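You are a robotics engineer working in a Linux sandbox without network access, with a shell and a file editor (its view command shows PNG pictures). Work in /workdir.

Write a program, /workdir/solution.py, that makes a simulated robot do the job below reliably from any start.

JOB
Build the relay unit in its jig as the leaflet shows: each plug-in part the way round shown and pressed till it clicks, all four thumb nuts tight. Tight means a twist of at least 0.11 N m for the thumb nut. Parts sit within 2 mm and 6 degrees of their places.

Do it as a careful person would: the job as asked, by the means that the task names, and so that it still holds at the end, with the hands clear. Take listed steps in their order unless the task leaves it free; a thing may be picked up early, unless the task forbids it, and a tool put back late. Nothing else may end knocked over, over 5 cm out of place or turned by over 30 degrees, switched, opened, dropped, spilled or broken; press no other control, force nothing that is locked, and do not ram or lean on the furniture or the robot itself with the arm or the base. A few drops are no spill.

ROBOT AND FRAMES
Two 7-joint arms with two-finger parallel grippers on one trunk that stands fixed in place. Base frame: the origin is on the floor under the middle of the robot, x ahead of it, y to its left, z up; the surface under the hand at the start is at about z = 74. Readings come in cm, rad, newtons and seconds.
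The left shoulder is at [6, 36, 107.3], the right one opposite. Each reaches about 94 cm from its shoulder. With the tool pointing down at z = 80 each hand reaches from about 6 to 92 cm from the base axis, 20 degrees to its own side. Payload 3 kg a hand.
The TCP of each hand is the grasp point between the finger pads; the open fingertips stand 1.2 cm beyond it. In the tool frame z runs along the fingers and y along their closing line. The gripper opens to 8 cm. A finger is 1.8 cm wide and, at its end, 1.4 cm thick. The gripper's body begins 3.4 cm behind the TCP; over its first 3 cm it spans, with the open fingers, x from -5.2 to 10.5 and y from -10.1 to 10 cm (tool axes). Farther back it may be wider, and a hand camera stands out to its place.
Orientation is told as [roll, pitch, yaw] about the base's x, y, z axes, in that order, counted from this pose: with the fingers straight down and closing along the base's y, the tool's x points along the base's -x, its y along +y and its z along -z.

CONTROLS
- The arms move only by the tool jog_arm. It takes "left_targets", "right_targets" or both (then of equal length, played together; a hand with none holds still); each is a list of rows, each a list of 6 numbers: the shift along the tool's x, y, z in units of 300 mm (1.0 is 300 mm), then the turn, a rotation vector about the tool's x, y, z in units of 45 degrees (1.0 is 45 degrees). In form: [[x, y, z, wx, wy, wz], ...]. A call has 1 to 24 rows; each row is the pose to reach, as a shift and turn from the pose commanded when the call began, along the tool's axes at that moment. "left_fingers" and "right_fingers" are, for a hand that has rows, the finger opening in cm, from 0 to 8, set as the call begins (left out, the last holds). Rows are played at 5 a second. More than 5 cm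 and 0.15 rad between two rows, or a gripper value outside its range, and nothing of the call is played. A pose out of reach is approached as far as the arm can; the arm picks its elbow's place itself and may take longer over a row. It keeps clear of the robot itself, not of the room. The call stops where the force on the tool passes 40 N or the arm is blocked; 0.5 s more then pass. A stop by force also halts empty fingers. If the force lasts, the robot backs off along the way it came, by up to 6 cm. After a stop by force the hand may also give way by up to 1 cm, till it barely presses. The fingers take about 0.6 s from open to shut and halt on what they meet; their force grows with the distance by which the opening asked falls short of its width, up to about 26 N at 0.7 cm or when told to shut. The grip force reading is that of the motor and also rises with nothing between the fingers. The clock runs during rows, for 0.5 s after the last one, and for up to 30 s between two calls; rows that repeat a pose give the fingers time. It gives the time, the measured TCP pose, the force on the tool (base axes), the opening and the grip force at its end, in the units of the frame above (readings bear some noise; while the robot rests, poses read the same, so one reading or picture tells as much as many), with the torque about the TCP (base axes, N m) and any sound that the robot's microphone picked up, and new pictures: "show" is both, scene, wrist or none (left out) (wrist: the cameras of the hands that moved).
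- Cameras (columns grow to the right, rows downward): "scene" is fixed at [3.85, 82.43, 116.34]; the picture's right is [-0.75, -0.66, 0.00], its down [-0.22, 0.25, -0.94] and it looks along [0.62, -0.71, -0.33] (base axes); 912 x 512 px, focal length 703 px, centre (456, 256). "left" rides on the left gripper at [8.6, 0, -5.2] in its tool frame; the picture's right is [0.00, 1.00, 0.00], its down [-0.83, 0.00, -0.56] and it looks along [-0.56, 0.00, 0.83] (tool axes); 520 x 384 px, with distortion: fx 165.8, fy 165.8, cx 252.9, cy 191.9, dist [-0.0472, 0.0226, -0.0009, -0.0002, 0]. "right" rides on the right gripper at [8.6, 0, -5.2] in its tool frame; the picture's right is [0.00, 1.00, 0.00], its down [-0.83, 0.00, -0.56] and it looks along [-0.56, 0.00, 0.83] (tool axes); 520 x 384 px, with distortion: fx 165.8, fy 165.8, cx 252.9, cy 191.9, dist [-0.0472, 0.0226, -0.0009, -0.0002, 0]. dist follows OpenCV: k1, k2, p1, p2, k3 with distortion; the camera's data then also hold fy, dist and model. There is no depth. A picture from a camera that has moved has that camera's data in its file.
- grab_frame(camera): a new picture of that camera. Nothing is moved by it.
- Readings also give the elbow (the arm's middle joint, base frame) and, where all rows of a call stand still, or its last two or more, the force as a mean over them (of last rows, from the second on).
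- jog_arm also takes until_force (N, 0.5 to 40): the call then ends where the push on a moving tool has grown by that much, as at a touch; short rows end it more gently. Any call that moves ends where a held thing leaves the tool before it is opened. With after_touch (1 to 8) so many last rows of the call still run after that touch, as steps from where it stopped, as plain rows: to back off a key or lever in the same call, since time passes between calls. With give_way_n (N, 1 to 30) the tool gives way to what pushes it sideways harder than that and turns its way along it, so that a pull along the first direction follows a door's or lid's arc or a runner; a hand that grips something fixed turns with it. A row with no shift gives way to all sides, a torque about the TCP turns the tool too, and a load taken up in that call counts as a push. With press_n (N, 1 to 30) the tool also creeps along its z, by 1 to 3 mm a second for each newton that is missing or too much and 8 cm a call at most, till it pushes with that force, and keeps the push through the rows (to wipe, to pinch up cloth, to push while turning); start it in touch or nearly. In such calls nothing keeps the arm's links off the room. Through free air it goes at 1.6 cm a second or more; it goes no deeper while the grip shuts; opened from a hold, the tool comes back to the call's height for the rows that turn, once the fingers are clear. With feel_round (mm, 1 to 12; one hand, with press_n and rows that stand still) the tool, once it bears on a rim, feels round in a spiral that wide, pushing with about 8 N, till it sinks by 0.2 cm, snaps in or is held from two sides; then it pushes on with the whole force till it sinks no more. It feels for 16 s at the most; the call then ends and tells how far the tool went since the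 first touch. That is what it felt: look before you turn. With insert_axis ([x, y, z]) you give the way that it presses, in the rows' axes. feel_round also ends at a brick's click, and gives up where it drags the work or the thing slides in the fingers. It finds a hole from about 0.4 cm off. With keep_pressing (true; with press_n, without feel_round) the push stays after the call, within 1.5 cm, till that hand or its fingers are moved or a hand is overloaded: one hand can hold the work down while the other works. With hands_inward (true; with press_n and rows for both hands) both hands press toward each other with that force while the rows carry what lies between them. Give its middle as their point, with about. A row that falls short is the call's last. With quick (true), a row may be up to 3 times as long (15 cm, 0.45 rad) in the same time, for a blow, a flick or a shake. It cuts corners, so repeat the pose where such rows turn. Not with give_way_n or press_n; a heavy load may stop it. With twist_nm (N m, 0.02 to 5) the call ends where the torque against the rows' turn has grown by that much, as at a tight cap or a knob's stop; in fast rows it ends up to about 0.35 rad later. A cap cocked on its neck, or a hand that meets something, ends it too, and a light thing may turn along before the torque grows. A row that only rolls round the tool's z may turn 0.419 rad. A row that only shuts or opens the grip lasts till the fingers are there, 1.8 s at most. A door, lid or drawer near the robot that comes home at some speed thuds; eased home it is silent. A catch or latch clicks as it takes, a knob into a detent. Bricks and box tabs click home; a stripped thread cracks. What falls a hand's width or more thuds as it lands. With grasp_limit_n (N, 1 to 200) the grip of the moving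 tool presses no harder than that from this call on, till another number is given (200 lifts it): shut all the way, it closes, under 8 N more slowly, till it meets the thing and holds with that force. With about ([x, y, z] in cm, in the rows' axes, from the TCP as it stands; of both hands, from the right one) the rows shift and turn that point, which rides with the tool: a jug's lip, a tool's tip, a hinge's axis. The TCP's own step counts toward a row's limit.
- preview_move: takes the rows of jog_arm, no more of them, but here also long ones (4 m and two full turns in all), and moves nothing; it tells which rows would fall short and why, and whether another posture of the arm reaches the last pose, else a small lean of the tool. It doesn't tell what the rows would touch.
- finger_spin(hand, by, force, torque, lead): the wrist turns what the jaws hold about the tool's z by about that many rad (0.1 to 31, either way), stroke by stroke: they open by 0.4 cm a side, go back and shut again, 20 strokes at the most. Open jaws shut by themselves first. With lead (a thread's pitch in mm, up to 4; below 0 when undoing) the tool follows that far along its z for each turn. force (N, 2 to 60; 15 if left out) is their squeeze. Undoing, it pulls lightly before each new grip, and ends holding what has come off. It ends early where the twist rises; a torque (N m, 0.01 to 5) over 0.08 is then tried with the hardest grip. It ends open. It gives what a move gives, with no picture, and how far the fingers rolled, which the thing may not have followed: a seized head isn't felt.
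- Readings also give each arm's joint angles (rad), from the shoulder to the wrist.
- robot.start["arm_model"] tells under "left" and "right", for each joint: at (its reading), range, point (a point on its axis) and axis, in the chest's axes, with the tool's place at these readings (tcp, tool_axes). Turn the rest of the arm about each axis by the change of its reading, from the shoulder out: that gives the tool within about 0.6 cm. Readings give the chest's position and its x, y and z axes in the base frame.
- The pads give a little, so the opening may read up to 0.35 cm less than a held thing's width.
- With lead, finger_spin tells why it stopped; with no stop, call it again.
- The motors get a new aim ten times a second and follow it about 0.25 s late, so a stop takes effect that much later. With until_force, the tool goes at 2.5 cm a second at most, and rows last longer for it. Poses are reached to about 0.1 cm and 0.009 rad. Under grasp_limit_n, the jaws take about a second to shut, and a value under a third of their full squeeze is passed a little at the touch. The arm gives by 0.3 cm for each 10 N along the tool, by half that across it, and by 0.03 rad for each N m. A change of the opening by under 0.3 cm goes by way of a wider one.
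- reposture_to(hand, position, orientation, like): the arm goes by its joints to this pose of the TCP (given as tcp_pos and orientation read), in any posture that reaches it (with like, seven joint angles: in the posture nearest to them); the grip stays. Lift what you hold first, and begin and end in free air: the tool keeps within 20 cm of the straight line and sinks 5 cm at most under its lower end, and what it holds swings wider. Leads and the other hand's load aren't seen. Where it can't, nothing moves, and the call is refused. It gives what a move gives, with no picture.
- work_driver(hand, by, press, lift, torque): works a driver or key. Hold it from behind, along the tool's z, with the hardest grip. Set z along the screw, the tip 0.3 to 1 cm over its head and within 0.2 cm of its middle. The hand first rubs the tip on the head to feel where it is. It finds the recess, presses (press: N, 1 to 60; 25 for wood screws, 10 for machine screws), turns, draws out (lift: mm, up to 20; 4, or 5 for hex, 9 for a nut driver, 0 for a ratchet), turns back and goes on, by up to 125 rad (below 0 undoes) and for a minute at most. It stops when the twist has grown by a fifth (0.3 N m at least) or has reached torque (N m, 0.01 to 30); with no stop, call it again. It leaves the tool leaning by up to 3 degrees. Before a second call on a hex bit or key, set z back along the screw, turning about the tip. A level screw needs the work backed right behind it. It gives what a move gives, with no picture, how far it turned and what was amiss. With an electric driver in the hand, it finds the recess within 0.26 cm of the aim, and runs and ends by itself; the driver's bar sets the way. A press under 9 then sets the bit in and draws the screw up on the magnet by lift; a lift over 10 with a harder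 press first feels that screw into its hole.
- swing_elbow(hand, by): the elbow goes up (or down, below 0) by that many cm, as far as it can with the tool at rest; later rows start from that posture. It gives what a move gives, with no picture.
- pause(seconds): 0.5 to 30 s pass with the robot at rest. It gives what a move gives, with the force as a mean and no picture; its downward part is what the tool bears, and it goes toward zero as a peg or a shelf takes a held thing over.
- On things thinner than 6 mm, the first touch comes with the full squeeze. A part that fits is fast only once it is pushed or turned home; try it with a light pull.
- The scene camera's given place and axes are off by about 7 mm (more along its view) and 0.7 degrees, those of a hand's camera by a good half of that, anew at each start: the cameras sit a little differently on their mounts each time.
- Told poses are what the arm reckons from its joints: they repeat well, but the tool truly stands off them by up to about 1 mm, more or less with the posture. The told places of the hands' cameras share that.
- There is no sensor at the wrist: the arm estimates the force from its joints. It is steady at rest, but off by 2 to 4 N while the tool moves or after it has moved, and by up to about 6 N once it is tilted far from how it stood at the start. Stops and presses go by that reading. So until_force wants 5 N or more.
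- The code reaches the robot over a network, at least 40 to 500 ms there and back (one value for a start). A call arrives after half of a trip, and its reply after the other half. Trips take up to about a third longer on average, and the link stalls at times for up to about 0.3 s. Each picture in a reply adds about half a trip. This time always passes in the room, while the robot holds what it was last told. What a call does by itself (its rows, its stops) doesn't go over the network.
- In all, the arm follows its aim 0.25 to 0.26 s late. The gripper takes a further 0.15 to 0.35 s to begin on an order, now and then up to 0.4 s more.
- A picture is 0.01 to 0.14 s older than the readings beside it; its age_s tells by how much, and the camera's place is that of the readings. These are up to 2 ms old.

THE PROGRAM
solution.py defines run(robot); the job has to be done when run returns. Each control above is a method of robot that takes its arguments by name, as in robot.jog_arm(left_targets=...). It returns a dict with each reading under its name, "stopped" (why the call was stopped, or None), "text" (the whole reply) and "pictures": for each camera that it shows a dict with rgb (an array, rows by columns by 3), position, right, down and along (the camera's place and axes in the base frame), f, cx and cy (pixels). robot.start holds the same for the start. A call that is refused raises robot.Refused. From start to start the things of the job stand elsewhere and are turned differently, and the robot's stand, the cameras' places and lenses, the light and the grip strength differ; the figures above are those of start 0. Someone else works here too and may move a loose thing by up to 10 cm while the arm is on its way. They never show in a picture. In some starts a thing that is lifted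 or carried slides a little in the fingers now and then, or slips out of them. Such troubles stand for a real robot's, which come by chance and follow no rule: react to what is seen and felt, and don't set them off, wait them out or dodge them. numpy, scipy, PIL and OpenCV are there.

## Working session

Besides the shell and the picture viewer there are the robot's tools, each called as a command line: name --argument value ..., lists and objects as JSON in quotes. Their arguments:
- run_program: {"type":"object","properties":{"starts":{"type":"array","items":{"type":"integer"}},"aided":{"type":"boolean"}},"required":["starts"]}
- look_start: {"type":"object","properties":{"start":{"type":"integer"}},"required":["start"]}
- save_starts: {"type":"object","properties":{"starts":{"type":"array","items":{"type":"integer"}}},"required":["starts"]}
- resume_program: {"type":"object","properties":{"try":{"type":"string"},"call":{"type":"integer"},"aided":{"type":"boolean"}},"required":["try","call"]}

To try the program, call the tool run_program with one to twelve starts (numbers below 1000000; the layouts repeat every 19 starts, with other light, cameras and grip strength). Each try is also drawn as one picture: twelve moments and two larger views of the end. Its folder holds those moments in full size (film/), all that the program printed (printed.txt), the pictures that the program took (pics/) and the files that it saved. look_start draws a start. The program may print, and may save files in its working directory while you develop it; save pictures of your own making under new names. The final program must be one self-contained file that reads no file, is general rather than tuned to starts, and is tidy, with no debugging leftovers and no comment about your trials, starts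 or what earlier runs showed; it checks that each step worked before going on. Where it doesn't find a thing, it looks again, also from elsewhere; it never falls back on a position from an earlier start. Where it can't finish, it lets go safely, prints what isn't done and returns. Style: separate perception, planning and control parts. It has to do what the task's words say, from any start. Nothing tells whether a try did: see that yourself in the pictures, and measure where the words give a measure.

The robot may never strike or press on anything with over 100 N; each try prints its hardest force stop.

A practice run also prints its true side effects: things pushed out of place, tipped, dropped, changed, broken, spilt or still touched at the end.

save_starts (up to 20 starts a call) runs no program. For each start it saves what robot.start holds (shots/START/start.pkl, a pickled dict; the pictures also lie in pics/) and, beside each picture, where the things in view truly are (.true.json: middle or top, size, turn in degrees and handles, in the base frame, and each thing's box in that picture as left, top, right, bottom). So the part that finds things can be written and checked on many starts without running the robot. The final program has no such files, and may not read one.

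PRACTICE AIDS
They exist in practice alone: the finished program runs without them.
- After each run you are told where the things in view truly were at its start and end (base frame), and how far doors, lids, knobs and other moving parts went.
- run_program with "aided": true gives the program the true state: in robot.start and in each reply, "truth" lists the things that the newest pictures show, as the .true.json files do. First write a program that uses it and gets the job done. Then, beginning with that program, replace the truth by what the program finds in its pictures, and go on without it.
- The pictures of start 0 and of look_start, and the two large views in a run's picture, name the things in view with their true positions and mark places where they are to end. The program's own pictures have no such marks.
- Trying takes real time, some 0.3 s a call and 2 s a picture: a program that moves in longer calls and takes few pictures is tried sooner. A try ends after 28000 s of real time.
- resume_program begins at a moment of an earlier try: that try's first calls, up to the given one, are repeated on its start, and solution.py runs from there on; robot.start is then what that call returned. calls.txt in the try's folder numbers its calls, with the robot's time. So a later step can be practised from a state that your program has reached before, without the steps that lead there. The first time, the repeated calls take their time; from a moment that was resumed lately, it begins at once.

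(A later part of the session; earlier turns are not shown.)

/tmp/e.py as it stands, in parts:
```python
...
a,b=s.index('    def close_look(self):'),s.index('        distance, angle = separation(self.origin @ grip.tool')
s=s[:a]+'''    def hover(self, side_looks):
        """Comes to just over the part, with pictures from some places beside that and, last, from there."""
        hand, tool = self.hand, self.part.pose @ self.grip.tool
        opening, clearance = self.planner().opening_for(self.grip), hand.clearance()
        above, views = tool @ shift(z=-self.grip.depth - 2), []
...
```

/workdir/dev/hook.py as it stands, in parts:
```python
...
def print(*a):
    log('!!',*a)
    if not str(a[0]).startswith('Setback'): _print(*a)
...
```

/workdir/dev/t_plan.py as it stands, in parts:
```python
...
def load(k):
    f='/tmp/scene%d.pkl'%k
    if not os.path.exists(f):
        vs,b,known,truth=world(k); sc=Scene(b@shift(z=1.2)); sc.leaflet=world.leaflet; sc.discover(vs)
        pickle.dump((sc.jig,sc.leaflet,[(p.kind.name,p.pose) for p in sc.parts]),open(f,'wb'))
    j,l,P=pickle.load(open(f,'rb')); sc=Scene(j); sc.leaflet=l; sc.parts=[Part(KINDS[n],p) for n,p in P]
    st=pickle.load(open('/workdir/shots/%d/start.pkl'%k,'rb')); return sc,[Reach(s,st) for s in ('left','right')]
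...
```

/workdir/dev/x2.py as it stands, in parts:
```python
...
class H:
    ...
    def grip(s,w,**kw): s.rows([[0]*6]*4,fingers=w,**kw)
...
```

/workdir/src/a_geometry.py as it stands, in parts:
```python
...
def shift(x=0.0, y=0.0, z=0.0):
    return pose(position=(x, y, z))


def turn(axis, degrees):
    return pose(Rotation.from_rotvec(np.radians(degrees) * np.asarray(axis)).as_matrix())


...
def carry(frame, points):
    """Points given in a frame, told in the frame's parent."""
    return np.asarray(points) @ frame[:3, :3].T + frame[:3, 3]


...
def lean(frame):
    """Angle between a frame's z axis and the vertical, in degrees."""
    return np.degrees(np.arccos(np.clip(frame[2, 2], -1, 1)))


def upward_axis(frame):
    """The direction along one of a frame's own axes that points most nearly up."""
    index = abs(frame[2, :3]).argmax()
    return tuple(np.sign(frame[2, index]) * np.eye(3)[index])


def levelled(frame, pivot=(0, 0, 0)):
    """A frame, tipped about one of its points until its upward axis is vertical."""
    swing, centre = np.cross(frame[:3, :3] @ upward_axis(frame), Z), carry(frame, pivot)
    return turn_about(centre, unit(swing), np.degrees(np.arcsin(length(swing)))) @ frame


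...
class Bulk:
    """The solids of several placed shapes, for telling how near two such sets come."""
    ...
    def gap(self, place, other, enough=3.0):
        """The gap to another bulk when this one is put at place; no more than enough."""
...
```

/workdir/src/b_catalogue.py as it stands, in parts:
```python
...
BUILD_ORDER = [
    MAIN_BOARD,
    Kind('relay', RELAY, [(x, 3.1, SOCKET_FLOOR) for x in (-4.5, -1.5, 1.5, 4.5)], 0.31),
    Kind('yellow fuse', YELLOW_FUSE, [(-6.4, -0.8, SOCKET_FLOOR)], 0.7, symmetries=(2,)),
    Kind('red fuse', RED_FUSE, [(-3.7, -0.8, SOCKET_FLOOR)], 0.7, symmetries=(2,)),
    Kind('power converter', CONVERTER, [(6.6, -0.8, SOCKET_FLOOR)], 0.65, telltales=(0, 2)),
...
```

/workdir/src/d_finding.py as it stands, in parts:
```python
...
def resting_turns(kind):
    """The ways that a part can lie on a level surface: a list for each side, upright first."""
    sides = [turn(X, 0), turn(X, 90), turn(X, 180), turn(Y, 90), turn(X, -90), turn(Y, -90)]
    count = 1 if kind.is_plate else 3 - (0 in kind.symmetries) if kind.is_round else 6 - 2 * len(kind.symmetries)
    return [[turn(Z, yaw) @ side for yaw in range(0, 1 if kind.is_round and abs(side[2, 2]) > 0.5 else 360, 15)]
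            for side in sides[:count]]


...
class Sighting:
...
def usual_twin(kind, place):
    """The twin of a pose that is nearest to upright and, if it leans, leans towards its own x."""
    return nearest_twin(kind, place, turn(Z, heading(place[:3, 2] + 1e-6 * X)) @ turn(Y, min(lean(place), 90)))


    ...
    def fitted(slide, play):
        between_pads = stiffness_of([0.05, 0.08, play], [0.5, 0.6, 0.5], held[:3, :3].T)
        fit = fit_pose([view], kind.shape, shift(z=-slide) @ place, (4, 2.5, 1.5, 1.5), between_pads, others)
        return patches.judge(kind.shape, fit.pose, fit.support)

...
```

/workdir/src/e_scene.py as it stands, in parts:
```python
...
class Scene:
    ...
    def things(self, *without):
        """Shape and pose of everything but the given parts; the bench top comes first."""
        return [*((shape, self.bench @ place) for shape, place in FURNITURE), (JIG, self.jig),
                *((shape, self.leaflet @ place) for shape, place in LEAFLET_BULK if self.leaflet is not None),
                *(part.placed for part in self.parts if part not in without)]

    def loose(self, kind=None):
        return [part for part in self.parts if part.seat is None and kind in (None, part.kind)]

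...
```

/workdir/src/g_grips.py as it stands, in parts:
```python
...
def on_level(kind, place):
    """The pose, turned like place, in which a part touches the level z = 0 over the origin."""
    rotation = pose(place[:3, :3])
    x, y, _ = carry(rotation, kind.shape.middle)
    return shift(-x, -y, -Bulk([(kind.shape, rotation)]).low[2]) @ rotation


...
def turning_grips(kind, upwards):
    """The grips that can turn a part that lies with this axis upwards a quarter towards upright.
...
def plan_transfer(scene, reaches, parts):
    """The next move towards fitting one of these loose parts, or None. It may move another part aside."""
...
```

```bash
cd /workdir && cat src/c_views.py
```

```text
# =============================================================================================
# Perception
# =============================================================================================

MAT_COLOUR = np.array([101.0, 119.0, 133.0])
HUES = {'orange': (24, 10, 0.33), 'red': (0, 12, 0.35), 'yellow': (48, 10, 0.38),
        'brass': (52, 19, 0.25), 'green': (133, 24, 0.22), 'purple': (264, 22, 0.25),
        'blue': (216, 11, 0.48)}
COLOURS = [*HUES, 'black', 'dark', 'white', 'grey', 'hole', 'mark', 'motley', 'any']
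BLACK, DARK = COLOURS.index('black'), COLOURS.index('dark')


def ramp(values, zero, one):
    return np.clip((values - zero) / (one - zero), 0, 1)


def likeness(rgb):
    """How much each balanced pixel looks like each of COLOURS, from 0 to 1."""
    hue, saturation, value = np.moveaxis(cv2.cvtColor(rgb, cv2.COLOR_RGB2HSV), 2, 0)
    chroma = saturation * value
    layers = [ramp(abs(wrapped(hue - centre)), 1.5 * width, 0.8 * width)
              * ramp(saturation, least - 0.08, least + 0.08) * ramp(chroma, 7, 16)
              for centre, width, least in HUES.values()]
    neutral, dull = ramp(saturation, 0.19, 0.1), ramp(chroma, 24, 13)
    layers += [dull * ramp(value, 68, 42), dull * ramp(value, 95, 70), neutral * ramp(value, 62, 105),
               ramp(saturation, 0.3, 0.15) * ramp(value, 25, 50), *[np.full_like(value, 0.45)] * 4]
    return np.stack(layers, 2)


@functools.lru_cache(None)
def colour_codes(shape):
    """The index in COLOURS for each solid of a shape, and last that for a miss."""
    return np.array([COLOURS.index(colour) for colour in [*shape.colours, 'any']])


class View:
    """A picture from a hand's camera, with its lens, its place and the hand that is in the way."""

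    def __init__(self, picture, side, opening, offset=np.zeros(3), mount=np.eye(4)):
        axes = np.c_[picture['right'], picture['down'], picture['along']]
        self.told = pose(Rotation.from_matrix(axes).as_matrix(), picture['position'] - offset)
        self.pose, self.tool = self.told @ mount, self.told @ inverse(HAND_CAMERA)
        self.side, self.opening = side, opening
        self.focal = np.array([picture['f'], picture['fy']])
        self.centre = np.array([picture['cx'], picture['cy']]) - 0.5
        self.distortion = np.array(picture['dist'], float)
        self.raw = np.asarray(picture['rgb'], np.uint8)
        self.size = np.array(self.raw.shape[1::-1])
        self.gains = np.ones(3, np.float32)

    @property
    def eye(self):
        return self.pose[:3, 3]

    def move_by(self, offset):
        self.pose, self.tool = shift(*offset) @ self.pose, shift(*offset) @ self.tool

    @property
    def blockers(self):
        return [(PALM, self.tool), (fingers(round(self.opening, 1)), self.tool)]

    def likeness(self):
        return np.float16(likeness(cv2.GaussianBlur(self.raw * self.gains, (0, 0), 0.5)))

    def project(self, points):
        local = (points - self.eye) @ self.pose[:3, :3]
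        depth = np.maximum(local[..., 2], 0.2 * length(local))
        x, y = local[..., 0] / depth, local[..., 1] / depth
        k1, k2, p1, p2, k3 = self.distortion
        square = x * x + y * y
        radial = 1 + square * (k1 + square * (k2 + square * k3))
        bent = [x * radial + 2 * p1 * x * y + p2 * (square + 2 * x * x),
                y * radial + 2 * p2 * x * y + p1 * (square + 2 * y * y)]
        return np.stack(bent, -1) * self.focal + self.centre

    def rays(self, pixels):
        bent = ((np.asarray(pixels, float) - self.centre) / self.focal).reshape(-1, 1, 2)
        flat = cv2.undistortPointsIter(bent, np.eye(3), self.distortion, None, None,
                                       (cv2.TERM_CRITERIA_COUNT, 20, 0)).reshape(-1, 2)
        return unit(np.c_[flat, np.ones(len(flat))]) @ self.pose[:3, :3].T

    def contains(self, pixels, margin=3):
        return ((pixels > margin) & (pixels < self.size - 1 - margin)).all(-1)

    def sample(self, pixels):
        """Balanced colours at a 2-d array of pixel places."""
        return cv2.remap(self.raw, pixels.astype(np.float32), None, cv2.INTER_LINEAR,
                         borderMode=cv2.BORDER_REPLICATE).astype(np.float32) * self.gains

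    def trace(self, rays, others=()):
        """How far each ray gets before the hand or another thing stops it, and that one's colour."""
        ranges, codes = np.full(len(rays), np.inf), np.full(len(rays), COLOURS.index('any'))
        for shape, place in [*self.blockers, *others]:
            towards = carry(place, shape.middle) - self.eye
            beside = towards @ towards - shape.radius ** 2
            near = np.flatnonzero(rays @ towards > (np.sqrt(beside) if beside > 0 else -np.inf))
            if len(near):
                reach, solids = shape.cast(carry(inverse(place), self.eye), rays[near] @ place[:3, :3])
                first = reach < ranges[near]
                ranges[near[first]], codes[near[first]] = reach[first], colour_codes(shape)[solids[first]]
        return ranges, codes

    def sees(self, points, others=(), margin=3):
        """Which of the points are in the picture and not hidden."""
        seen, towards = self.contains(self.project(points), margin), points - self.eye
        seen[seen] = self.trace(unit(towards[seen]), others)[0] > length(towards[seen]) - 0.1
        return seen


@dataclass
class EdgeMatches:
    """Points of a shape's edges, and how far (pixels) from each the picture shows an edge."""
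    points: np.ndarray
    slopes: np.ndarray
    offsets: np.ndarray
    weights: np.ndarray
    solids: np.ndarray
    is_outline: np.ndarray


def visible_edges(view, shape, place, others):
    """Edge points in sight: place, pixel, normal in the picture, solid, colours to either side."""
    eye = carry(inverse(place), view.eye)
    local, tangents, solids = shape.edges(eye)
    points = carry(place, local)
    pixels = view.project(points)
    along = view.project(carry(place, local + 0.01 * tangents)) - pixels
    ranges = length(local - eye)
    keep = view.contains(pixels) & (length(along) * ranges > 0.003 * view.focal[0])
    keep[keep] = shape.cast(eye, unit(local[keep] - eye))[0] > ranges[keep] - 0.06
    if not keep.any():
        return None
    points, pixels, solids, ranges = points[keep], pixels[keep], solids[keep], ranges[keep]
    normals = unit(along[keep])[:, ::-1] * [1, -1]
    own, codes = colour_codes(shape)[solids], []
    keep, is_bordered = own != COLOURS.index('mark'), False
    for side in (-1, 1):
        beside = shape.cast(eye, view.rays(pixels + side * normals) @ place[:3, :3])[1]
        free, behind = view.trace(view.rays(pixels + 2 * side * normals), others)
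        codes.append(np.where((beside < 0) & (behind == own) & (own < len(HUES)), own, colour_codes(shape)[beside]))
        keep, is_bordered = keep & (free > ranges - 0.4), is_bordered | (beside == solids)
    keep &= is_bordered
    return [each[keep] for each in (points, pixels, normals, solids, np.stack(codes, 1))] if keep.any() else None


def match_edges(view, shape, place, reach, others=()):
    """Looks across each visible edge of the shape, up to reach pixels, for the picture's edge."""
    edges = visible_edges(view, shape, place, others)
    if edges is None:
        return None
    points, pixels, normals, solids, codes = edges
    offsets = np.arange(-np.ceil(reach) - 2, np.ceil(reach) + 2.1, 0.5)
    lines = pixels[:, None] + offsets[:, None] * normals[:, None]
    aside = normals[:, None, ::-1] * [1, -1]
    profiles = sum(view.sample(lines + k * aside) for k in (-1.2, -0.4, 0.4, 1.2)) / 4
    contrast = length(profiles[:, 5:-3] + profiles[:, 6:-2] - profiles[:, 3:-5] - profiles[:, 2:-6]) / 3
    offsets = offsets[4:-4]

    alike, rows = likeness(profiles), np.arange(len(points))
    first, second = alike[rows, :, codes[:, 0]], alike[rows, :, codes[:, 1]]
    is_dark = np.isin(codes, (BLACK, DARK))
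    is_outline = (codes[:, 0] != codes[:, 1]) & ~is_dark.all(1)
    change = first[:, :-8] - first[:, 8:] + second[:, 8:] - second[:, :-8]
    inner, outer = profiles[:, :-8].sum(2), profiles[:, 8:].sum(2)
    change += 3 * (inner - outer) / (inner + outer + 30) * np.diff(1.0 * is_dark)
    fitting = np.where(is_outline[:, None], np.clip(0.2 + change, 0.03, 1),
                       0.02 + first[:, :-8] * first[:, 8:])
    merit = contrast / (contrast + 8) * fitting
    merit[:, [0, -1]] = 0
    merit[:, 1:-1] *= (contrast[:, 1:-1] >= contrast[:, :-2]) & (contrast[:, 1:-1] > contrast[:, 2:])
    best = np.clip((merit * np.exp(-(offsets / reach) ** 2)).argmax(1), 1, len(offsets) - 2)
    before, peak, after = (contrast[rows, best + k] for k in (-1, 0, 1))
    fine = np.clip(0.25 * (after - before) / np.maximum(2 * peak - before - after, 1e-6), -0.25, 0.25)
    slopes = np.stack([((view.project(points + 0.01 * axis) - pixels) * normals).sum(1) / 0.01
                       for axis in (X, Y, Z)], 1)
    weights = merit[rows, best] * ramp(peak, 1.0, 3.0) * np.where(is_outline, 1, 0.4)
    return EdgeMatches(points, slopes, offsets[best] + fine, weights, solids, is_outline)


def leverage(matches, frame):
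    """Pixels by which the matched points move for a small step of a frame that carries them."""
    slopes = matches.slopes @ frame[:3, :3]
    return np.c_[slopes, np.cross(carry(inverse(frame), matches.points), slopes)]


def robust_solve(jacobian, offsets, weights, stiffness, pull, scale):
    """Least squares that ignores outliers; stiffness draws the unknowns towards pull."""
    step = np.zeros(len(pull))
    for width in (2 * scale, scale, scale, scale):
        trust = weights / (1 + ((offsets - jacobian @ step) / width) ** 2) ** 2 / max(scale, 0.7) ** 2
        information = jacobian.T @ (jacobian * trust[:, None]) + stiffness
        step = np.linalg.solve(information, jacobian.T @ (trust * offsets) + stiffness @ pull)
    return step, information


@dataclass
class Fit:
    """A pose found from edges, the share of outline that the pictures bear out, and its spread."""
    pose: np.ndarray
    support: float = 0.0
    covariance: np.ndarray = field(default_factory=lambda: np.eye(6))


def stiffness_of(shifts, degrees, axes=np.eye(3)):
    """The weight of a prior that allows these shifts and turns about the given axes."""
    spreads = np.r_[np.ones(3) * shifts, np.radians(np.ones(3) * degrees)]
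    both = np.kron(np.eye(2), axes)
    return both @ np.diag(spreads ** -2.0) @ both.T


def fit_pose(views, shape, guess, reaches=(6, 4, 2.5, 1.5), stiffness=None, others=(), prior=None):
    """Refines a pose until the shape's edges lie on those in the pictures."""
    place, prior = guess, guess if prior is None else prior
    full = np.eye(6 + 3 * len(views)) / 0.02 ** 2
    full[:6, :6] = stiffness_of(1.0, 20) if stiffness is None else stiffness
    for reach in reaches:
        found = [(k, match_edges(view, shape, place, reach, others)) for k, view in enumerate(views)]
        found = [(k, matches) for k, matches in found if matches is not None]
        if not found:
            return Fit(guess)
        jacobian = np.vstack([np.c_[leverage(matches, place), np.kron(np.eye(len(views))[k], matches.slopes)]
                              for k, matches in found])
        offsets, weights, is_outline = (np.concatenate([getattr(matches, name) for _, matches in found])
                                        for name in ('offsets', 'weights', 'is_outline'))
        pull = np.r_[step_between(place, prior), np.zeros(3 * len(views))]
        step, information = robust_solve(jacobian, offsets, weights, full, pull, 0.5 * reach)
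        place = place @ from_step(step[:6])
    borne_out = ramp(weights, 0.02, 0.15) * ramp(abs(offsets - jacobian @ step), 1.2, 0.5)
    support = borne_out[is_outline].sum() / max(is_outline.sum(), 8)
    return Fit(place, support, np.linalg.inv(information)[:6, :6])


def calibrate(views, jig):
    """Finds how a camera truly sits on its hand, and the jig's pose, from views all round the jig."""
    mount, count = np.eye(4), len(views)
    stiffness = block_diag(stiffness_of(2, 10), stiffness_of(0.5, 0.5), *[stiffness_of(0.03, 0.08)] * count)
    for reach in (10, 7, 5, 3, 2, 1.5, 1.5):
        found = [(k, match_edges(view, JIG, jig, reach)) for k, view in enumerate(views)]
        found = [(k, matches, -leverage(matches, views[k].pose)) for k, matches in found if matches]
        jacobian = np.vstack([np.c_[leverage(matches, jig), of_camera, np.kron(np.eye(count)[k], of_camera)]
                              for k, matches, of_camera in found])
        offsets, weights = (np.concatenate([getattr(matches, name) for _, matches, _ in found])
                            for name in ('offsets', 'weights'))
        pull = np.r_[np.zeros(6), step_between(mount, np.eye(4)), np.zeros(6 * count)]
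        step, _ = robust_solve(jacobian, offsets, weights, stiffness, pull, 0.5 * reach)
        jig, mount = jig @ from_step(step[:6]), mount @ from_step(step[6:12])
        for view in views:
            view.pose = view.told @ mount
    return mount, jig
```

```bash
cd /workdir && cat src/d_finding.py; ls /tmp/scene*.pkl
```

```text
LIKELY, CERTAIN = 0.5, 0.72


def plan_view(view, frame, width, depth, cell):
    """The picture as seen from above on a frame's x-y plane, and where it has anything to show."""
    x, y = np.meshgrid(spread(width / 2, cell), spread(depth / 2, cell))
    points = carry(frame, np.stack([x, y, 0 * x], -1))
    pixels = view.project(points)
    return view.sample(pixels), view.contains(pixels), points


def mat_gains(view, bench, others, otherwise=None):
    """Gains that give the bench mat its true colour, if enough of it shows."""
    x, y = np.meshgrid(np.arange(MAT_LEFT + 2, MAT_RIGHT - 2), np.arange(BENCH_FRONT, BENCH_BACK - 2))
    points = carry(bench, np.c_[x.ravel(), y.ravel(), np.zeros(x.size)])
    points = points[length(points - view.eye) < 15 + 1.2 * (view.eye[2] - bench[2, 3])]
    points = points[view.sees(points, others, margin=15)]
    if len(points) < 40:
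        return otherwise
    return np.float32(MAT_COLOUR / np.median(view.sample(view.project(points)[None])[0] / view.gains, 0))


def find_jig(views, table):
    """The jig is a bright plate in a dark frame; its studs tell the front from the back."""
    cell, guesses = 0.5, []
    grid = np.stack([*np.meshgrid(spread(13, cell), spread(13, cell)), np.zeros((52, 52))], -1)
    for view in views:
        rgb, _, points = plan_view(view, shift(62, 0, table + BASE_HEIGHT), 90, 110, cell)
        brightness = np.log(rgb.min(2) + 15)
        for yaw in range(-180, 0, 6):
            x, y, _ = np.moveaxis(abs(carry(turn(Z, -yaw), grid)), 2, 0)
            plate = (x < 8.7) & (y < 5.7)
            bars = [(x < 6.3) & (abs(y - 6.7) < 0.5), (y < 3.8) & (abs(x - 9.7) < 0.5)]
            rim = plate & ((x > 7) | (y > 4))
            means = [cv2.filter2D(brightness, -1, np.float32(mask / mask.sum()))
                     for mask in (plate, rim, *bars)]
            score = np.minimum(*means[:2]) - np.maximum(*means[2:])
            best = np.unravel_index(score.argmax(), score.shape)
            guesses.append((score[best], shift(*points[best] - [cell / 2, cell / 2, 0]) @ turn(Z, yaw)))
    guesses.sort(key=lambda guess: -guess[0])
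    level = stiffness_of([2, 2, 0.2], [0.2, 0.2, 10])
    return max((fit_pose([view], JIG, guess @ turn(Z, flip), (6, 4, 3, 2, 1.5), level)
                for _, guess in guesses[:3] for flip in (0, 180) for view in views),
               key=lambda fit: fit.support)


class Ballot:
    """Lets several pictures vote on the colour of each point in a box, leaving known things out."""

    def __init__(self, views, known, frame, low, high):
        axes = [np.arange(start, end, 0.4) for start, end in zip(low, high)]
        self.grid = np.float32(carry(frame, np.stack(np.meshgrid(*axes, indexing='ij'), -1)))
        points, self.voters = self.grid.reshape(-1, 3), []
        for view in views:
            coarse = np.stack(np.meshgrid(*(np.arange(0.5, size, 2) for size in view.size)), -1)
            free, codes = (each.reshape(coarse.shape[:2]) for each in view.trace(view.rays(coarse), known))
            pixels, ranges = view.project(points), length(points - view.eye)
            column, row = np.int16(np.clip(np.rint(pixels), 0, view.size - 1)).T
            seen = view.contains(pixels) & (ndimage.minimum_filter(free, 2)[row // 2, column // 2] > ranges - 0.6)
            weights = np.float32(20 / np.maximum(ranges[seen], 20))
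            self.voters.append((view, codes, seen, row[seen], column[seen], weights))

    def shares(self, colour):
        groups = [('orange', 'yellow', 'brass'), ('black', 'dark'), (colour,)]
        akin = [COLOURS.index(each) for each in ('motley', *next(group for group in groups if colour in group))]
        total, weight = np.zeros(self.grid[..., 0].size), np.full(self.grid[..., 0].size, 0.7)
        for view, codes, seen, row, column, weights in self.voters:
            alike = np.float32(view.likeness[..., COLOURS.index(colour)])[row, column]
            accounted = ndimage.maximum_filter(np.isin(codes, akin), 3)[row // 2, column // 2]
            counts = weights * (1 - accounted * ramp(alike, 0, 0.3))
            total[seen] += alike * counts
            weight[seen] += counts
        return (total / weight).reshape(self.grid.shape[:3])

    def spots(self, colour):
        """The middles of the small volumes that all pictures show in a colour, the clearest first."""
        share = self.shares(colour)
        contrast = ndimage.gaussian_filter(share, 0.7) - 0.7 * ndimage.uniform_filter(share, (15, 15, 1))
        while contrast.max() > 0.12:
            peak = np.unravel_index(contrast.argmax(), contrast.shape)
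            around = tuple(slice(max(index - 12, 0), index + 13) for index in peak[:2])
            excess = np.maximum(share[around] - 0.65 * share[peak], 0)
            blobs, _ = ndimage.label(excess > 0)
            excess *= blobs == blobs[peak[0] - around[0].start, peak[1] - around[1].start, peak[2]]
            spot = np.average(self.grid[around].reshape(-1, 3), 0, excess.ravel())
            for centre in (spot, self.grid[peak]):
                contrast[length(self.grid[:, :, 0, :2] - centre[:2]) < 1.7] = 0
            yield spot


class Patches:
    """The pixels round a spot in several pictures, for judging poses of a shape by colour."""

    def __init__(self, views, centre, radius, others):
        self.patches = []
        for view in views:
            distance = length(centre - view.eye)
            ball = view.project(centre + radius * unit(np.array(list(itertools.product((-1, 0, 1), repeat=3)))))
            low, high = np.maximum(ball.min(0), 0), np.minimum(ball.max(0), view.size)
            stride = max(1, int(np.sqrt(abs(np.prod(high - low)) / 900)))
            pixels = np.stack(np.meshgrid(*(np.arange(int(a), b, stride) for a, b in zip(low, high))), -1)
            pixels = pixels[view.contains(pixels)].astype(int)
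            if len(pixels):
                rays = view.rays(pixels)
                ranges, codes = view.trace(rays, others)
                alike = np.float32(view.likeness[pixels[:, 1], pixels[:, 0]])
                rival = np.maximum(alike[np.arange(len(codes)), codes], 0.5)
                area = (stride * distance / view.focal[0]) ** 2
                self.patches.append((view.eye, rays, ranges, (alike - 0.5 * (0.4 + rival)[:, None]) * area, area))

    def judge(self, shape, place, support=0.0):
        """A sighting whose gain is the area (square cm) that speaks for the pose less that against it."""
        gain = whole = 0.0
        for eye, rays, ranges, gains, area in self.patches:
            eye, rays = carry(inverse(place), eye), rays @ place[:3, :3]
            reach, solids = shape.cast(eye, rays)
            shown = np.flatnonzero(reach < np.minimum(ranges + 0.5, 1e3))
            codes = colour_codes(shape)[solids[shown]]
            if BLACK in codes:
                is_lit = shape.normals(eye + rays[shown] * reach[shown, None], solids[shown]) @ place[2, :3] > 0.7
                codes[is_lit & (codes == BLACK)] = DARK
            telling = codes < COLOURS.index('hole')
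            gain += gains[shown[telling], codes[telling]].sum()
            whole += area * telling.sum()
        return Sighting(place, gain, whole, support)


def best_views(views, point, others, count):
    """The nearest views that see a point, from directions that differ."""
    probes = point + 0.5 * np.vstack([np.eye(3), -X, -Y])
    merits = {view: view.sees(probes, others, 8).mean() / length(point - view.eye) ** 2 for view in views}
    chosen = []
    while len(chosen) < count and merits and max(merits.values()) > 0:
        chosen.append(max(merits, key=merits.get))
        del merits[chosen[-1]]
        for view in merits:
            merits[view] *= min(1, 0.3 + length(unit(view.eye - point) - unit(chosen[-1].eye - point)))
    return chosen


def height_under(point, others):
    """The height of the first surface under a point."""
    return point[2] - min(shape.cast(carry(inverse(place), point), -place[None, 2, :3])[0][0]
                          for shape, place in others)


def resting_turns(kind):
    """The ways that a part can lie on a level surface: a list for each side, upright first."""
    sides = [turn(X, 0), turn(X, 90), turn(X, 180), turn(Y, 90), turn(X, -90), turn(Y, -90)]
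    count = 1 if kind.is_plate else 3 - (0 in kind.symmetries) if kind.is_round else 6 - 2 * len(kind.symmetries)
    return [[turn(Z, yaw) @ side for yaw in range(0, 1 if kind.is_round and abs(side[2, 2]) > 0.5 else 360, 15)]
            for side in sides[:count]]


def mark_contrast(views, kind, place, others):
    """How much lighter the marks on a part's top are than their places after a half turn."""
    marks = np.array([solid.centre for solid in kind.shape.solids[2:] if solid.colour in ('white', 'mark')])
    total, weight = 0.0, 1e-9
    for view in views if len(marks) and not kind.is_plate else ():
        points = carry(place, np.stack([marks, marks * [-1, -1, 1]]))
        seen = view.sees(points[0] + 0.1 * Z, others) & view.sees(points[1] + 0.1 * Z, others)
        lightness = np.log(view.sample(view.project(points)).min(2) + 10)
        towards = view.eye - points[0, 0]
        trust = ramp(unit(towards) @ place[:3, 2], 0.25, 0.7) / length(towards) ** 2
        total, weight = total + trust * (lightness[0] - lightness[1])[seen].sum(), weight + trust * seen.sum()
    return total / weight


def half_turns(kind, place):
    """The poses that differ from one by a half turn of the part's body."""
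    body = kind.shape.solids[0].centre * [0, 0, 1]
    axes = [2] if kind.is_plate else [axis for axis in range(3) if axis not in kind.symmetries]
    return [place @ turn_about(body, np.eye(3)[axis], 180) for axis in (axes[:1] if kind.symmetries else axes)]


def look_alikes(kind, place):
    """The poses in which a part fills about the same box."""
    size = kind.shape.high - kind.shape.low
    rotations = [] if kind.is_round else Rotation.create_group('O').as_matrix()
    return [place @ shift(*kind.shape.middle) @ pose(rotation) @ shift(*-kind.shape.middle)
            for rotation in rotations if np.allclose(abs(rotation @ size), size, atol=0.2)]


@dataclass(eq=False)
class Sighting:
    """A part's pose, how well the pictures' colours and edges bear it out, and how well it rests."""
    pose: np.ndarray
    gain: float
    area: float
    support: float = 0.0
    footing: float = 1.0

    @property
    def quality(self):
        return self.support + 2 * min(self.gain / max(self.area, 1) - 0.15, 0) - 0.4 * (1 - self.footing)

    @property
    def merit(self):
        return max(self.gain, 0) * (0.1 + self.support) * self.footing * (1.15 if lean(self.pose) < 30 else 1)


def can_bear(solid):
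    """Whether a solid stops a part: pins pass through holes, and motley boxes only mark room to keep out of."""
    return solid.half[:2].max() > 0.3 and solid.colour != 'motley'


def footing(bulk, place, ground):
    """How credible a pose is: 1 where it rests on the ground, less where afloat or sunk into it."""
    if all(bulk.gap(shift(*0.2 * (Z + aside)) @ place, ground, 0.1) < -0.03 for aside in (0, X, -X, Y, -Y)):
        return 0.4
    return 0.75 if bulk.gap(place, ground, 0.4) > 0.25 else 1.0


def strongest(sightings, count):
    return sorted(sightings, key=lambda each: -each.gain)[:count]


def climb(patches, shape, guess):
    """Slides and turns a guess on the level while that makes its colours fit better."""
    best, size = patches.judge(shape, guess), 1.0
    while size > 0.3:
        middle = carry(best.pose, shape.middle)
        moves = [move for step in (-size, size)
                 for move in (shift(x=0.45 * step), shift(y=0.45 * step), turn_about(middle, Z, 8 * step))]
        better = max([best, *(patches.judge(shape, move @ best.pose) for move in moves)], key=lambda each: each.gain)
        best, size = better, size * (0.5 if better is best else 0.9)
    return best


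def settle(views, kind, guess, others):
    """Refines the pose of a resting part, and lays it level where the pictures allow that."""
    loose = stiffness_of([1, 1, 0.3], [10, 10, 20], guess[:3, :3].T)
    free = fit_pose(views, kind.shape, guess, (8, 6, 4, 2.5, 1.5) if kind.is_plate else (5, 3, 2, 1.5), loose, others)
    level = levelled(free.pose, kind.shape.middle)
    if free.support < 0.4 or separation(level, free.pose)[1] > (1.2 if kind.is_plate else 13):
        return free
    gap = carry(level, kind.shape.corners)[:, 2].min() - height_under(carry(level, kind.shape.middle), others)
    level[2, 3] -= gap if abs(gap) < 0.25 else 0
    firm = stiffness_of([1, 1, 0.06], [0.2, 0.2, 20], level[:3, :3].T)
    fit = fit_pose(views, kind.shape, level, (3, 2, 1.5), firm, others)
    return fit if fit.support > free.support - 0.07 else free


def nearest_twin(kind, place, reference):
    """Of the poses in which a symmetric part looks the same, the one nearest to the reference."""
    twins = [place, *(place @ turn_about(kind.shape.middle, np.eye(3)[axis], 180) for axis in kind.symmetries)]
    if kind.is_round:
        twins = [twin @ turn(Z, heading(reference[:3, 1] @ twin[:3, :3]) - 90) for twin in twins]
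    return min(twins, key=lambda twin: separation(twin, reference)[1])


def usual_twin(kind, place):
    """The twin of a pose that is nearest to upright and, if it leans, leans towards its own x."""
    return nearest_twin(kind, place, turn(Z, heading(place[:3, 2] + 1e-6 * X)) @ turn(Y, min(lean(place), 90)))


def recognise(views, kind, spot, anchor, others, hints=()):
    """The likeliest pose of a part that has its anchor point at about the spot."""
    shape, views = kind.shape, best_views(views, spot, others, 4)
    patches = Patches(views, spot, length(shape.corners - anchor).max() + 0.8, others)
    level, bulk = height_under(spot + 0.2 * Z, others), Bulk([(shape, shift())])
    ground = Bulk(others, can_bear)

    def rested(rotation):
        guess = shift(*spot) @ rotation @ shift(*-anchor)
        gap = carry(guess, bulk.points)[:, 2].min() - level
        return patches.judge(shape, shift(z=-min(gap, 0) if kind.is_plate else -gap) @ guess)

    def refined(guess):
        fit = settle(views, kind, guess, others)
        contrast = mark_contrast(views, kind, fit.pose, others)
        place, support = fit.pose @ turn(Z, 180 * (contrast < 0)), fit.support + 0.1 * ramp(abs(contrast), 0.4, 0.9)
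        return replace(patches.judge(shape, place, support), footing=footing(bulk, place, ground))

    guesses = [climb(patches, shape, max(map(rested, side), key=lambda each: each.gain).pose)
               for side in resting_turns(kind)]
    best = max([*(refined(each.pose) if each.gain > -0.05 * each.area else each for each in guesses),
                *map(refined, hints)], key=lambda each: each.merit)
    if 0.25 < best.quality < 0.8 and not kind.is_plate:
        propped = [rested(turn(turn(Z, bearing)[:3, 0], angle) @ pose(each.pose[:3, :3]))
                   for each in strongest(guesses, 3) for bearing in range(0, 360, 45) for angle in (22, 45)]
        best = max([best, *(refined(climb(patches, shape, each.pose).pose) for each in strongest(propped, 3))],
                   key=lambda each: each.merit)
    if best.merit > 0:
        best = max([best, *map(refined, half_turns(kind, best.pose))], key=lambda each: each.merit)
    if 0 < best.quality < 0.9 and not kind.is_plate:
        best = max([best, *map(refined, look_alikes(kind, best.pose))], key=lambda each: each.merit)
    return replace(best, pose=usual_twin(kind, best.pose))


def find_parts(views, ballot, kind, count, known):
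    """Sightings of up to count parts of a kind, besides the known things."""
    sightings = []
    for telltale in (kind.shape.solids[index] for index in kind.telltales):
        taken = Bulk(known)
        spots = (spot for spot in ballot.spots(telltale.colour) if taken.distances(spot[None]).min() > 0.05)
        for spot in itertools.islice(spots, count + 6):
            if sum(each.quality > CERTAIN for each in sightings) >= count:
                break
            sighting = recognise(views, kind, spot, telltale.centre, known)
            middle = carry(sighting.pose, kind.shape.middle)
            if sighting.quality > LIKELY and taken.distances(middle[None]).min() > 0.2:
                same = [each for each in sightings if length(carry(each.pose, kind.shape.middle) - middle) < 1.1]
                sightings = [*(each for each in sightings if each not in same),
                             max([sighting, *same], key=lambda each: each.quality)]
    return sorted(sightings, key=lambda each: -each.quality)[:count]


def find_leaflet(views, bench, others):
    """The middle of the foot of the leaflet, which stands somewhere behind the jig."""
    upright = stiffness_of([5, 5, 0.1], [0.1, 0.1, 10], (bench @ LEAFLET_TILT)[:3, :3].T)
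    fits = [fit_pose(views, LEAFLET, bench @ shift(x, y) @ LEAFLET_TILT, (12, 8, 4, 2), upright, others)
            for x in range(-5, 20, 4) for y in (14, 17, 20)]
    return max(fits, key=lambda fit: fit.support).pose @ inverse(LEAFLET_TILT)


def fit_in_hand(view, kind, held, others):
    """Where a held part sits in the tool frame. It may have slid down between the pads."""
    place = view.tool @ held
    patches = Patches([view], carry(place, kind.shape.middle) - 0.6 * Z, kind.shape.radius + 1, others)

    def fitted(slide, play):
        between_pads = stiffness_of([0.05, 0.08, play], [0.5, 0.6, 0.5], held[:3, :3].T)
        fit = fit_pose([view], kind.shape, shift(z=-slide) @ place, (4, 2.5, 1.5, 1.5), between_pads, others)
        return patches.judge(kind.shape, fit.pose, fit.support)

    def evidence(sighting):
        return sighting.support + (0 if kind.is_plate else sighting.gain / max(sighting.area, 0.5))

    firm = fitted(0, 0.1)
    slid = max((fitted(slide, 0.3) for slide in np.arange(-0.3, 1.3, 0.3)), key=evidence)
    best = slid if evidence(slid) > evidence(firm) + 0.1 else firm
    return Fit(inverse(view.tool) @ best.pose, best.support)
/tmp/scene0.pkl
/tmp/scene1.pkl
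/tmp/scene11.pkl
/tmp/scene12.pkl
/tmp/scene13.pkl
/tmp/scene14.pkl
/tmp/scene15.pkl
/tmp/scene17.pkl
/tmp/scene2.pkl
/tmp/scene3.pkl
/tmp/scene4.pkl
/tmp/scene5.pkl
/tmp/scene6.pkl
/tmp/scene8.pkl
/tmp/scene9.pkl
```

```bash
cd /workdir && cat > dev/t_chain.py <<'EOF'
"""usage: t_chain.py SEED [kindword] : each kind x side dropped at a random free place; prints chain of plans"""
import sys; sys.path.insert(0,'/workdir/dev')
from t_plan import *
def chain(sc,R,kind,most=10):
    out=[]; n0=len(sc.fitted(kind))
    for n in range(most):
        t0=time.time(); t=plan_transfer(sc,R,sc.loose(kind))
        if t is None: out.append('NONE %.0fs'%(time.time()-t0)); break
        a,c=(180-lean(q@t.grip.tool) for q in (t.part.pose,t.goal))
        out.append('%s%s%s c%.1f d%.2f %d/%d%s %.0fs'%('' if t.part.kind is kind else t.part.kind.name+':','S' if t.seat else 'L%d'%round(lean(t.goal)),t.side[0],t.cost,t.grip.depth,round(a),round(c),'' if t.grip.is_square else 'R',time.time()-t0))
        k=t.part.kind
        t.part.pose=t.goal if t.seat else usual_twin(k,shift(*carry(t.goal,k.shape.middle)[:2],sc.bench[2,3])@on_level(k,levelled(t.goal))); t.part.seat=t.seat
        if len(sc.fitted(kind))>n0: break
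    else: out.append('ENDLESS')
    return ' | '.join(out)
def prepared(k,kind):
    sc,R=load(k)
    for each in BUILD_ORDER:
        for p,s in list(zip(sc.loose(each),each.seats))[:len(each.seats)-(each is kind)]: p.seat,p.pose=s,sc.jig@shift(*s)
        if each is kind: return sc,R,sc.loose(kind)[0]
if __name__=='__main__':
    rng=np.random.default_rng(int(sys.argv[1]))
    for kind in BUILD_ORDER:
        if kind.is_plate or kind.name=='red fuse' or sys.argv[2:] and not any(w in kind.name for w in sys.argv[2:]): continue
        for side in resting_turns(kind):
            k=rng.choice([0,1,2,3,4,5,6,8,9,11,12,13,14,15,17]); sc,R,p=prepared(k,kind)
            B=Bulk(sc.things(p)[1:]); b=Bulk([(kind.shape,shift())])
            while True:
                x,y=rng.uniform(-30,30),rng.uniform(-28,6)
                p.pose=usual_twin(kind,sc.bench@shift(x,y)@on_level(kind,turn(Z,rng.uniform(0,360))@side[0]))
                if b.gap(p.pose,B)>0.05: break
            print('%2d %-9s up%s (%.0f,%.0f) gap%.1f:'%(k,kind.name.split()[-1],np.int8(upward_axis(p.pose)),x,y,b.gap(p.pose,B,9)),chain(sc,R,kind),flush=True)
EOF
(timeout 560 python3 dev/t_chain.py 1 > /tmp/c1.txt 2>&1 &) ; timeout 560 python3 dev/t_plan.py 8 9 11 12 13 14 15 17 2>&1 | cut -c1-420; sleep 5; cat /tmp/c1.txt
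```

```text
8 20 49s *board:l c5.2(3.9) 30/30 2s | relay:r c10.6(6.4) 20/20 1s | *relay:l c3.8(1.7) 0/11 7s | *relay:r c7.6(3.9) 33/57 2s | fuse:l c7.6(4.6) 10/10 2s | *nut:r c6.7(5.5) 11/18 4s
9 20 292s *relay:l c4.1(2.9) 24/24 3s | *relay:l c5.0(2.3) 0/0 5s | *relay:r c7.8(3.9) 33/57 2s | NONE:yellow fuse[(array([65.9, 20.8, 74.5]), 90)] 250s | *plug:l c3.4(2.1) 18/18 4s
11 20 28s *fuse:r c3.1(1.8) 0/0 2s | *spacer:r c7.5(4.3) 8/8 5s | *spacer:l c7.0(2.4) 51/39 1s
12 20 23s board:l c5.8(4.9) 16/20 0s | *plug:l c3.9(1.8) 0/0 3s | *plug:r c8.8(4.6) 54/36 1s | *nut:r c3.9(2.3) 12/12 4s
 8 relay     up[0 0 1] (27,-23) gap8.5: Sr c1.7 d1.50 0/0 0s
 8 relay     up[0 1 0] (-11,-14) gap3.8: L0r c4.6 d1.05 51/39 5s | Sr c1.6 d1.50 0/0 0s
 3 relay     up[ 0  0 -1] (-12,-13) gap3.2: L90l c13.3 d0.20 57/33 5s | L0r c7.7 d0.45 33/57 2s | Sr c1.8 d1.50 0/0 1s
 6 relay     up[-1  0  0] (15,-18) gap1.2: L90r c3.9 d0.80 0/0R 7s | L0r c8.4 d0.55 51/39 2s | Sl c1.5 d1.50 0/0 0s
 1 relay     up[ 0 -1  0] (-13,-23) gap8.5: L0l c3.8 d1.50 33/57 3s | Sr c1.5 d1.50 0/0 1s
17 relay     up[1 0 0] (1,-24) gap4.3: L90r c3.8 d0.80 0/0R 9s | L0l c7.8 d0.45 33/57 2s | Sl c2.0 d1.50 0/0 1s
 6 fuse      up[0 0 1] (2,-12) gap3.4: Sr c1.1 d1.50 0/0 0s
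13 fuse      up[0 1 0] (-14,1) gap1.2: L90l c1.3 d1.50 0/0R 4s | L0l c4.8 d0.75 51/39 3s | Sl c1.2 d1.50 0/0 0s
12 fuse      up[ 0  0 -1] (-2,-19) gap1.1: L180l c2.5 d1.50 0/0R 7s | L90l c6.2 d0.90 33/57 3s | L0r c4.4 d1.50 33/57 3s | Sr c1.4 d1.50 0/0 0s
 8 fuse      up[-1  0  0] (-13,-21) gap6.8: NONE 242s
14 converter up[0 0 1] (28,-23) gap6.6: Sl c1.9 d1.50 0/0 0s
14 converter up[0 1 0] (20,-26) gap9.0: L0l c6.0 d1.25 57/33 2s | Sl c1.3 d1.50 0/0 0s
 6 converter up[ 0  0 -1] (-7,-17) gap3.0: L90r c7.8 d1.25 54/36 5s | L0r c5.9 d1.25 57/33 2s | Sl c1.3 d1.50 0/0 0s
 2 converter up[-1  0  0] (-19,-15) gap0.2: L0r c12.3 d0.35 36/54 1s | Sr c1.6 d1.50 0/0 0s
11 converter up[ 0 -1  0] (-5,-24) gap5.0: L0r c5.4 d0.90 39/51 2s | Sr c1.2 d1.50 0/0 0s
 3 converter up[1 0 0] (19,-16) gap1.8: L90l c4.0 d1.10 0/0R 6s | L0r c6.8 d0.80 33/57 2s | Sl c1.4 d1.50 0/0 0s
15 card      up[0 0 1] (30,-20) gap6.3: Sr c1.7 d1.50 0/0 0s
 2 card      up[0 1 0] (-26,-19) gap5.8: L90l c1.3 d1.50 0/0R 2s | L0l c4.2 d1.40 51/39 1s | Sl c1.6 d1.50 0/0 0s
 2 card      up[ 0  0 -1] (-22,-15) gap0.8: L90l c4.3 d1.50 54/36 2s | L0l c4.1 d1.40 51/39 1s | Sl c1.6 d1.50 0/0 0s
12 card      up[-1  0  0] (-18,-18) gap3.1: L90l c7.2 d0.55 8/8R 6s | L0r c15.4 d0.25 51/39 1s | Sr c1.6 d1.50 0/0 0s
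12 card      up[ 0 -1  0] (1,-17) gap1.8: L90r c3.0 d1.50 0/0R 2s | L0r c3.6 d1.50 33/57 1s | Sl c1.5 d1.50 0/0 0s
 4 card      up[1 0 0] (26,-21) gap0.8: L90r c7.8 d0.55 8/8R 4s | L0r c15.4 d0.25 51/39 1s | Sl c1.5 d1.50 0/0 0s
12 plug      up[0 0 1] (-7,-11) gap0.7: Sl c2.9 d0.60 0/0 0s
13 plug      up[0 1 0] (15,-13) gap0.1: L90r c3.8 d0.55 0/0R 3s | L0r c7.7 d0.65 33/57 1s | Sl c2.9 d0.60 0/0 1s
 6 plug      up[ 0  0 -1] (-29,-18) gap3.9: L90r c6.7 d0.95 54/36 2s | L0r c5.6 d1.10 54/36 1s | Sl c3.5 d0.75 0/0 1s
15 plug      up[-1  0  0] (-14,1) gap0.3: L0l c7.6 d0.35 51/39 1s | Sr c3.0 d0.60 0/0 1s
 3 plug      up[ 0 -1  0] (8,-16) gap5.0: L0r c8.1 d0.65 33/57 1s | Sl c3.0 d0.60 0/0 1s
14 plug      up[1 0 0] (-1,-24) gap9.0: L90l c1.7 d1.50 0/0R 5s | L0l c5.5 d1.10 54/36 2s | Sl c3.5 d0.75 0/0 1s
 2 spacer    up[0 0 1] (-25,5) gap0.2: Sl c0.9 d1.50 0/0 0s
 9 spacer    up[-1  0  0] (-28,-22) gap7.2: L90l c4.8 d0.55 0/0R 6s | L0r c9.1 d0.30 33/57 1s | Sr c1.2 d1.50 0/0 1s
 6 nut       up[0 0 1] (1,-23) gap9.0: Sl c2.0 d0.90 0/0 1s
 9 nut       up[-1  0  0] (-13,-23) gap9.0: L16r c7.8 d0.85 45/29 2s | Sl c2.0 d0.90 0/0 1s
 6 nut       up[ 0  0 -1] (27,4) gap0.1: L106r c10.2 d0.80 48/26 4s | L16r c6.9 d0.85 45/29 2s | Sl c2.0 d0.90 0/0 1s
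```

```bash
cd /workdir && cat > /tmp/q.py <<'EOF'
import sys; sys.path.insert(0,'/workdir/dev')
from t_chain import *
for kind in BUILD_ORDER:
    if kind.is_plate or kind.name=='red fuse': continue
    for side in resting_turns(kind)[1:]:
        up=upward_axis(usual_twin(kind,side[0])); out=[]
        lying=on_level(kind,usual_twin(kind,side[0]))
        for g,rest in turning_grips(kind,up):
            out.append('%.1f(w%.1f %d/%d)'%(g.cost,g.width,round(180-lean(lying@g.tool)),round(180-lean(rest@g.tool))))
        print(kind.name,np.int8(up),sorted(set(out),key=lambda s:float(s.split('(')[0])))
EOF
python3 /tmp/q.py
```

```text
relay [0 1 0] ['1.4(w1.2 54/36)', '1.6(w1.2 36/54)', '1.7(w1.2 33/57)', '1.8(w1.2 51/39)', '1.9(w1.2 57/33)', '2.3(w1.2 39/51)']
relay [ 0  0 -1] ['1.6(w1.2 54/36)', '1.8(w1.2 36/54)', '1.9(w1.2 33/57)', '2.3(w1.2 57/33)', '2.3(w1.2 51/39)', '4.2(w1.2 39/51)', '7.0(w2.9 57/33)', '8.1(w2.9 36/54)']
relay [-1  0  0] ['3.8(w2.9 51/39)', '3.9(w2.9 33/57)', '5.8(w2.9 54/36)']
relay [ 0 -1  0] ['1.4(w1.2 54/36)', '1.6(w1.2 36/54)', '1.7(w1.2 33/57)', '1.8(w1.2 51/39)', '1.9(w1.2 57/33)', '2.3(w1.2 39/51)']
relay [1 0 0] ['3.8(w2.9 51/39)', '3.9(w2.9 33/57)', '5.8(w2.9 54/36)']
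yellow fuse [0 1 0] ['1.4(w0.8 54/36)', '1.7(w0.8 36/54)', '1.8(w0.8 33/57)', '1.9(w0.8 57/33)', '2.3(w0.8 51/39)', '2.4(w0.8 39/51)']
yellow fuse [ 0  0 -1] ['1.8(w0.8 54/36)', '2.2(w0.8 33/57)', '2.4(w0.8 51/39)', '2.5(w0.8 36/54)', '3.1(w0.8 57/33)', '11.6(w0.8 39/51)']
yellow fuse [-1  0  0] []
power converter [0 1 0] ['1.5(w1.6 54/36)', '1.8(w1.6 36/54)', '1.8(w1.6 33/57)', '2.1(w1.6 57/33)', '2.9(w1.6 51/39)', '3.0(w1.6 39/51)']
power converter [ 0  0 -1] ['2.1(w1.6 54/36)', '2.4(w1.6 33/57)', '3.0(w1.6 51/39)', '3.2(w1.6 36/54)', '3.5(w1.6 57/33)', '5.7(w2.6 57/33)', '7.7(w2.6 36/54)', '8.7(w2.6 33/57)']
power converter [-1  0  0] ['2.6(w2.6 33/57)', '3.4(w2.6 54/36)', '5.6(w2.6 51/39)', '7.4(w2.6 57/33)', '8.6(w2.6 36/54)']
power converter [ 0 -1  0] ['1.5(w1.6 54/36)', '1.8(w1.6 36/54)', '1.8(w1.6 33/57)', '2.1(w1.6 57/33)', '2.9(w1.6 51/39)', '3.0(w1.6 39/51)']
power converter [1 0 0] ['2.6(w2.6 33/57)', '3.4(w2.6 54/36)', '5.6(w2.6 51/39)', '7.4(w2.6 57/33)', '8.6(w2.6 36/54)']
logic card [0 1 0] ['1.3(w0.7 51/39)', '1.4(w0.7 54/36)', '1.6(w0.7 57/33)', '1.6(w0.7 36/54)', '1.7(w0.7 39/51)', '1.9(w0.7 33/57)']
logic card [ 0  0 -1] ['1.6(w0.7 54/36)', '1.6(w0.7 33/57)', '1.7(w0.7 51/39)', '1.7(w0.7 36/54)', '1.9(w0.7 57/33)', '3.7(w0.7 39/51)']
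logic card [-1  0  0] ['10.6(w3.3 51/39)']
logic card [ 0 -1  0] ['1.3(w0.7 51/39)', '1.4(w0.7 54/36)', '1.6(w0.7 57/33)', '1.6(w0.7 36/54)', '1.7(w0.7 39/51)', '1.9(w0.7 33/57)']
logic card [1 0 0] ['10.6(w3.3 51/39)']
terminal plug [0 1 0] ['3.4(w3.1 33/57)', '4.6(w3.1 54/36)', '9.2(w3.1 57/33)', '11.6(w3.1 51/39)', '12.9(w3.1 36/54)']
terminal plug [ 0  0 -1] ['2.0(w1.4 33/57)', '2.2(w1.4 51/39)', '2.3(w1.4 54/36)', '3.8(w1.4 48/42)', '4.2(w1.4 36/54)', '13.5(w3.1 33/57)']
terminal plug [-1  0  0] ['1.5(w1.4 36/54)', '1.7(w1.4 54/36)', '1.9(w1.4 57/33)', '1.9(w1.4 33/57)', '2.0(w1.4 39/51)', '4.1(w1.4 51/39)']
terminal plug [ 0 -1  0] ['3.4(w3.1 33/57)', '4.6(w3.1 54/36)', '9.2(w3.1 57/33)', '11.6(w3.1 51/39)', '12.9(w3.1 36/54)']
terminal plug [1 0 0] ['1.5(w1.4 36/54)', '1.7(w1.4 54/36)', '1.9(w1.4 57/33)', '1.9(w1.4 33/57)', '2.0(w1.4 39/51)', '4.1(w1.4 51/39)']
spacer [-1  0  0] ['2.4(w1.2 51/39)', '6.0(w1.2 33/57)']
thumb nut [-1  0  0] ['3.8(w2.0 51/31)', '3.9(w2.0 42/32)', '4.2(w2.0 45/29)', '4.3(w2.0 33/49)', '5.3(w2.0 33/41)']
thumb nut [ 0  0 -1] ['5.6(w2.0 42/32)', '6.0(w2.0 48/26)', '6.1(w2.0 51/23)']
```

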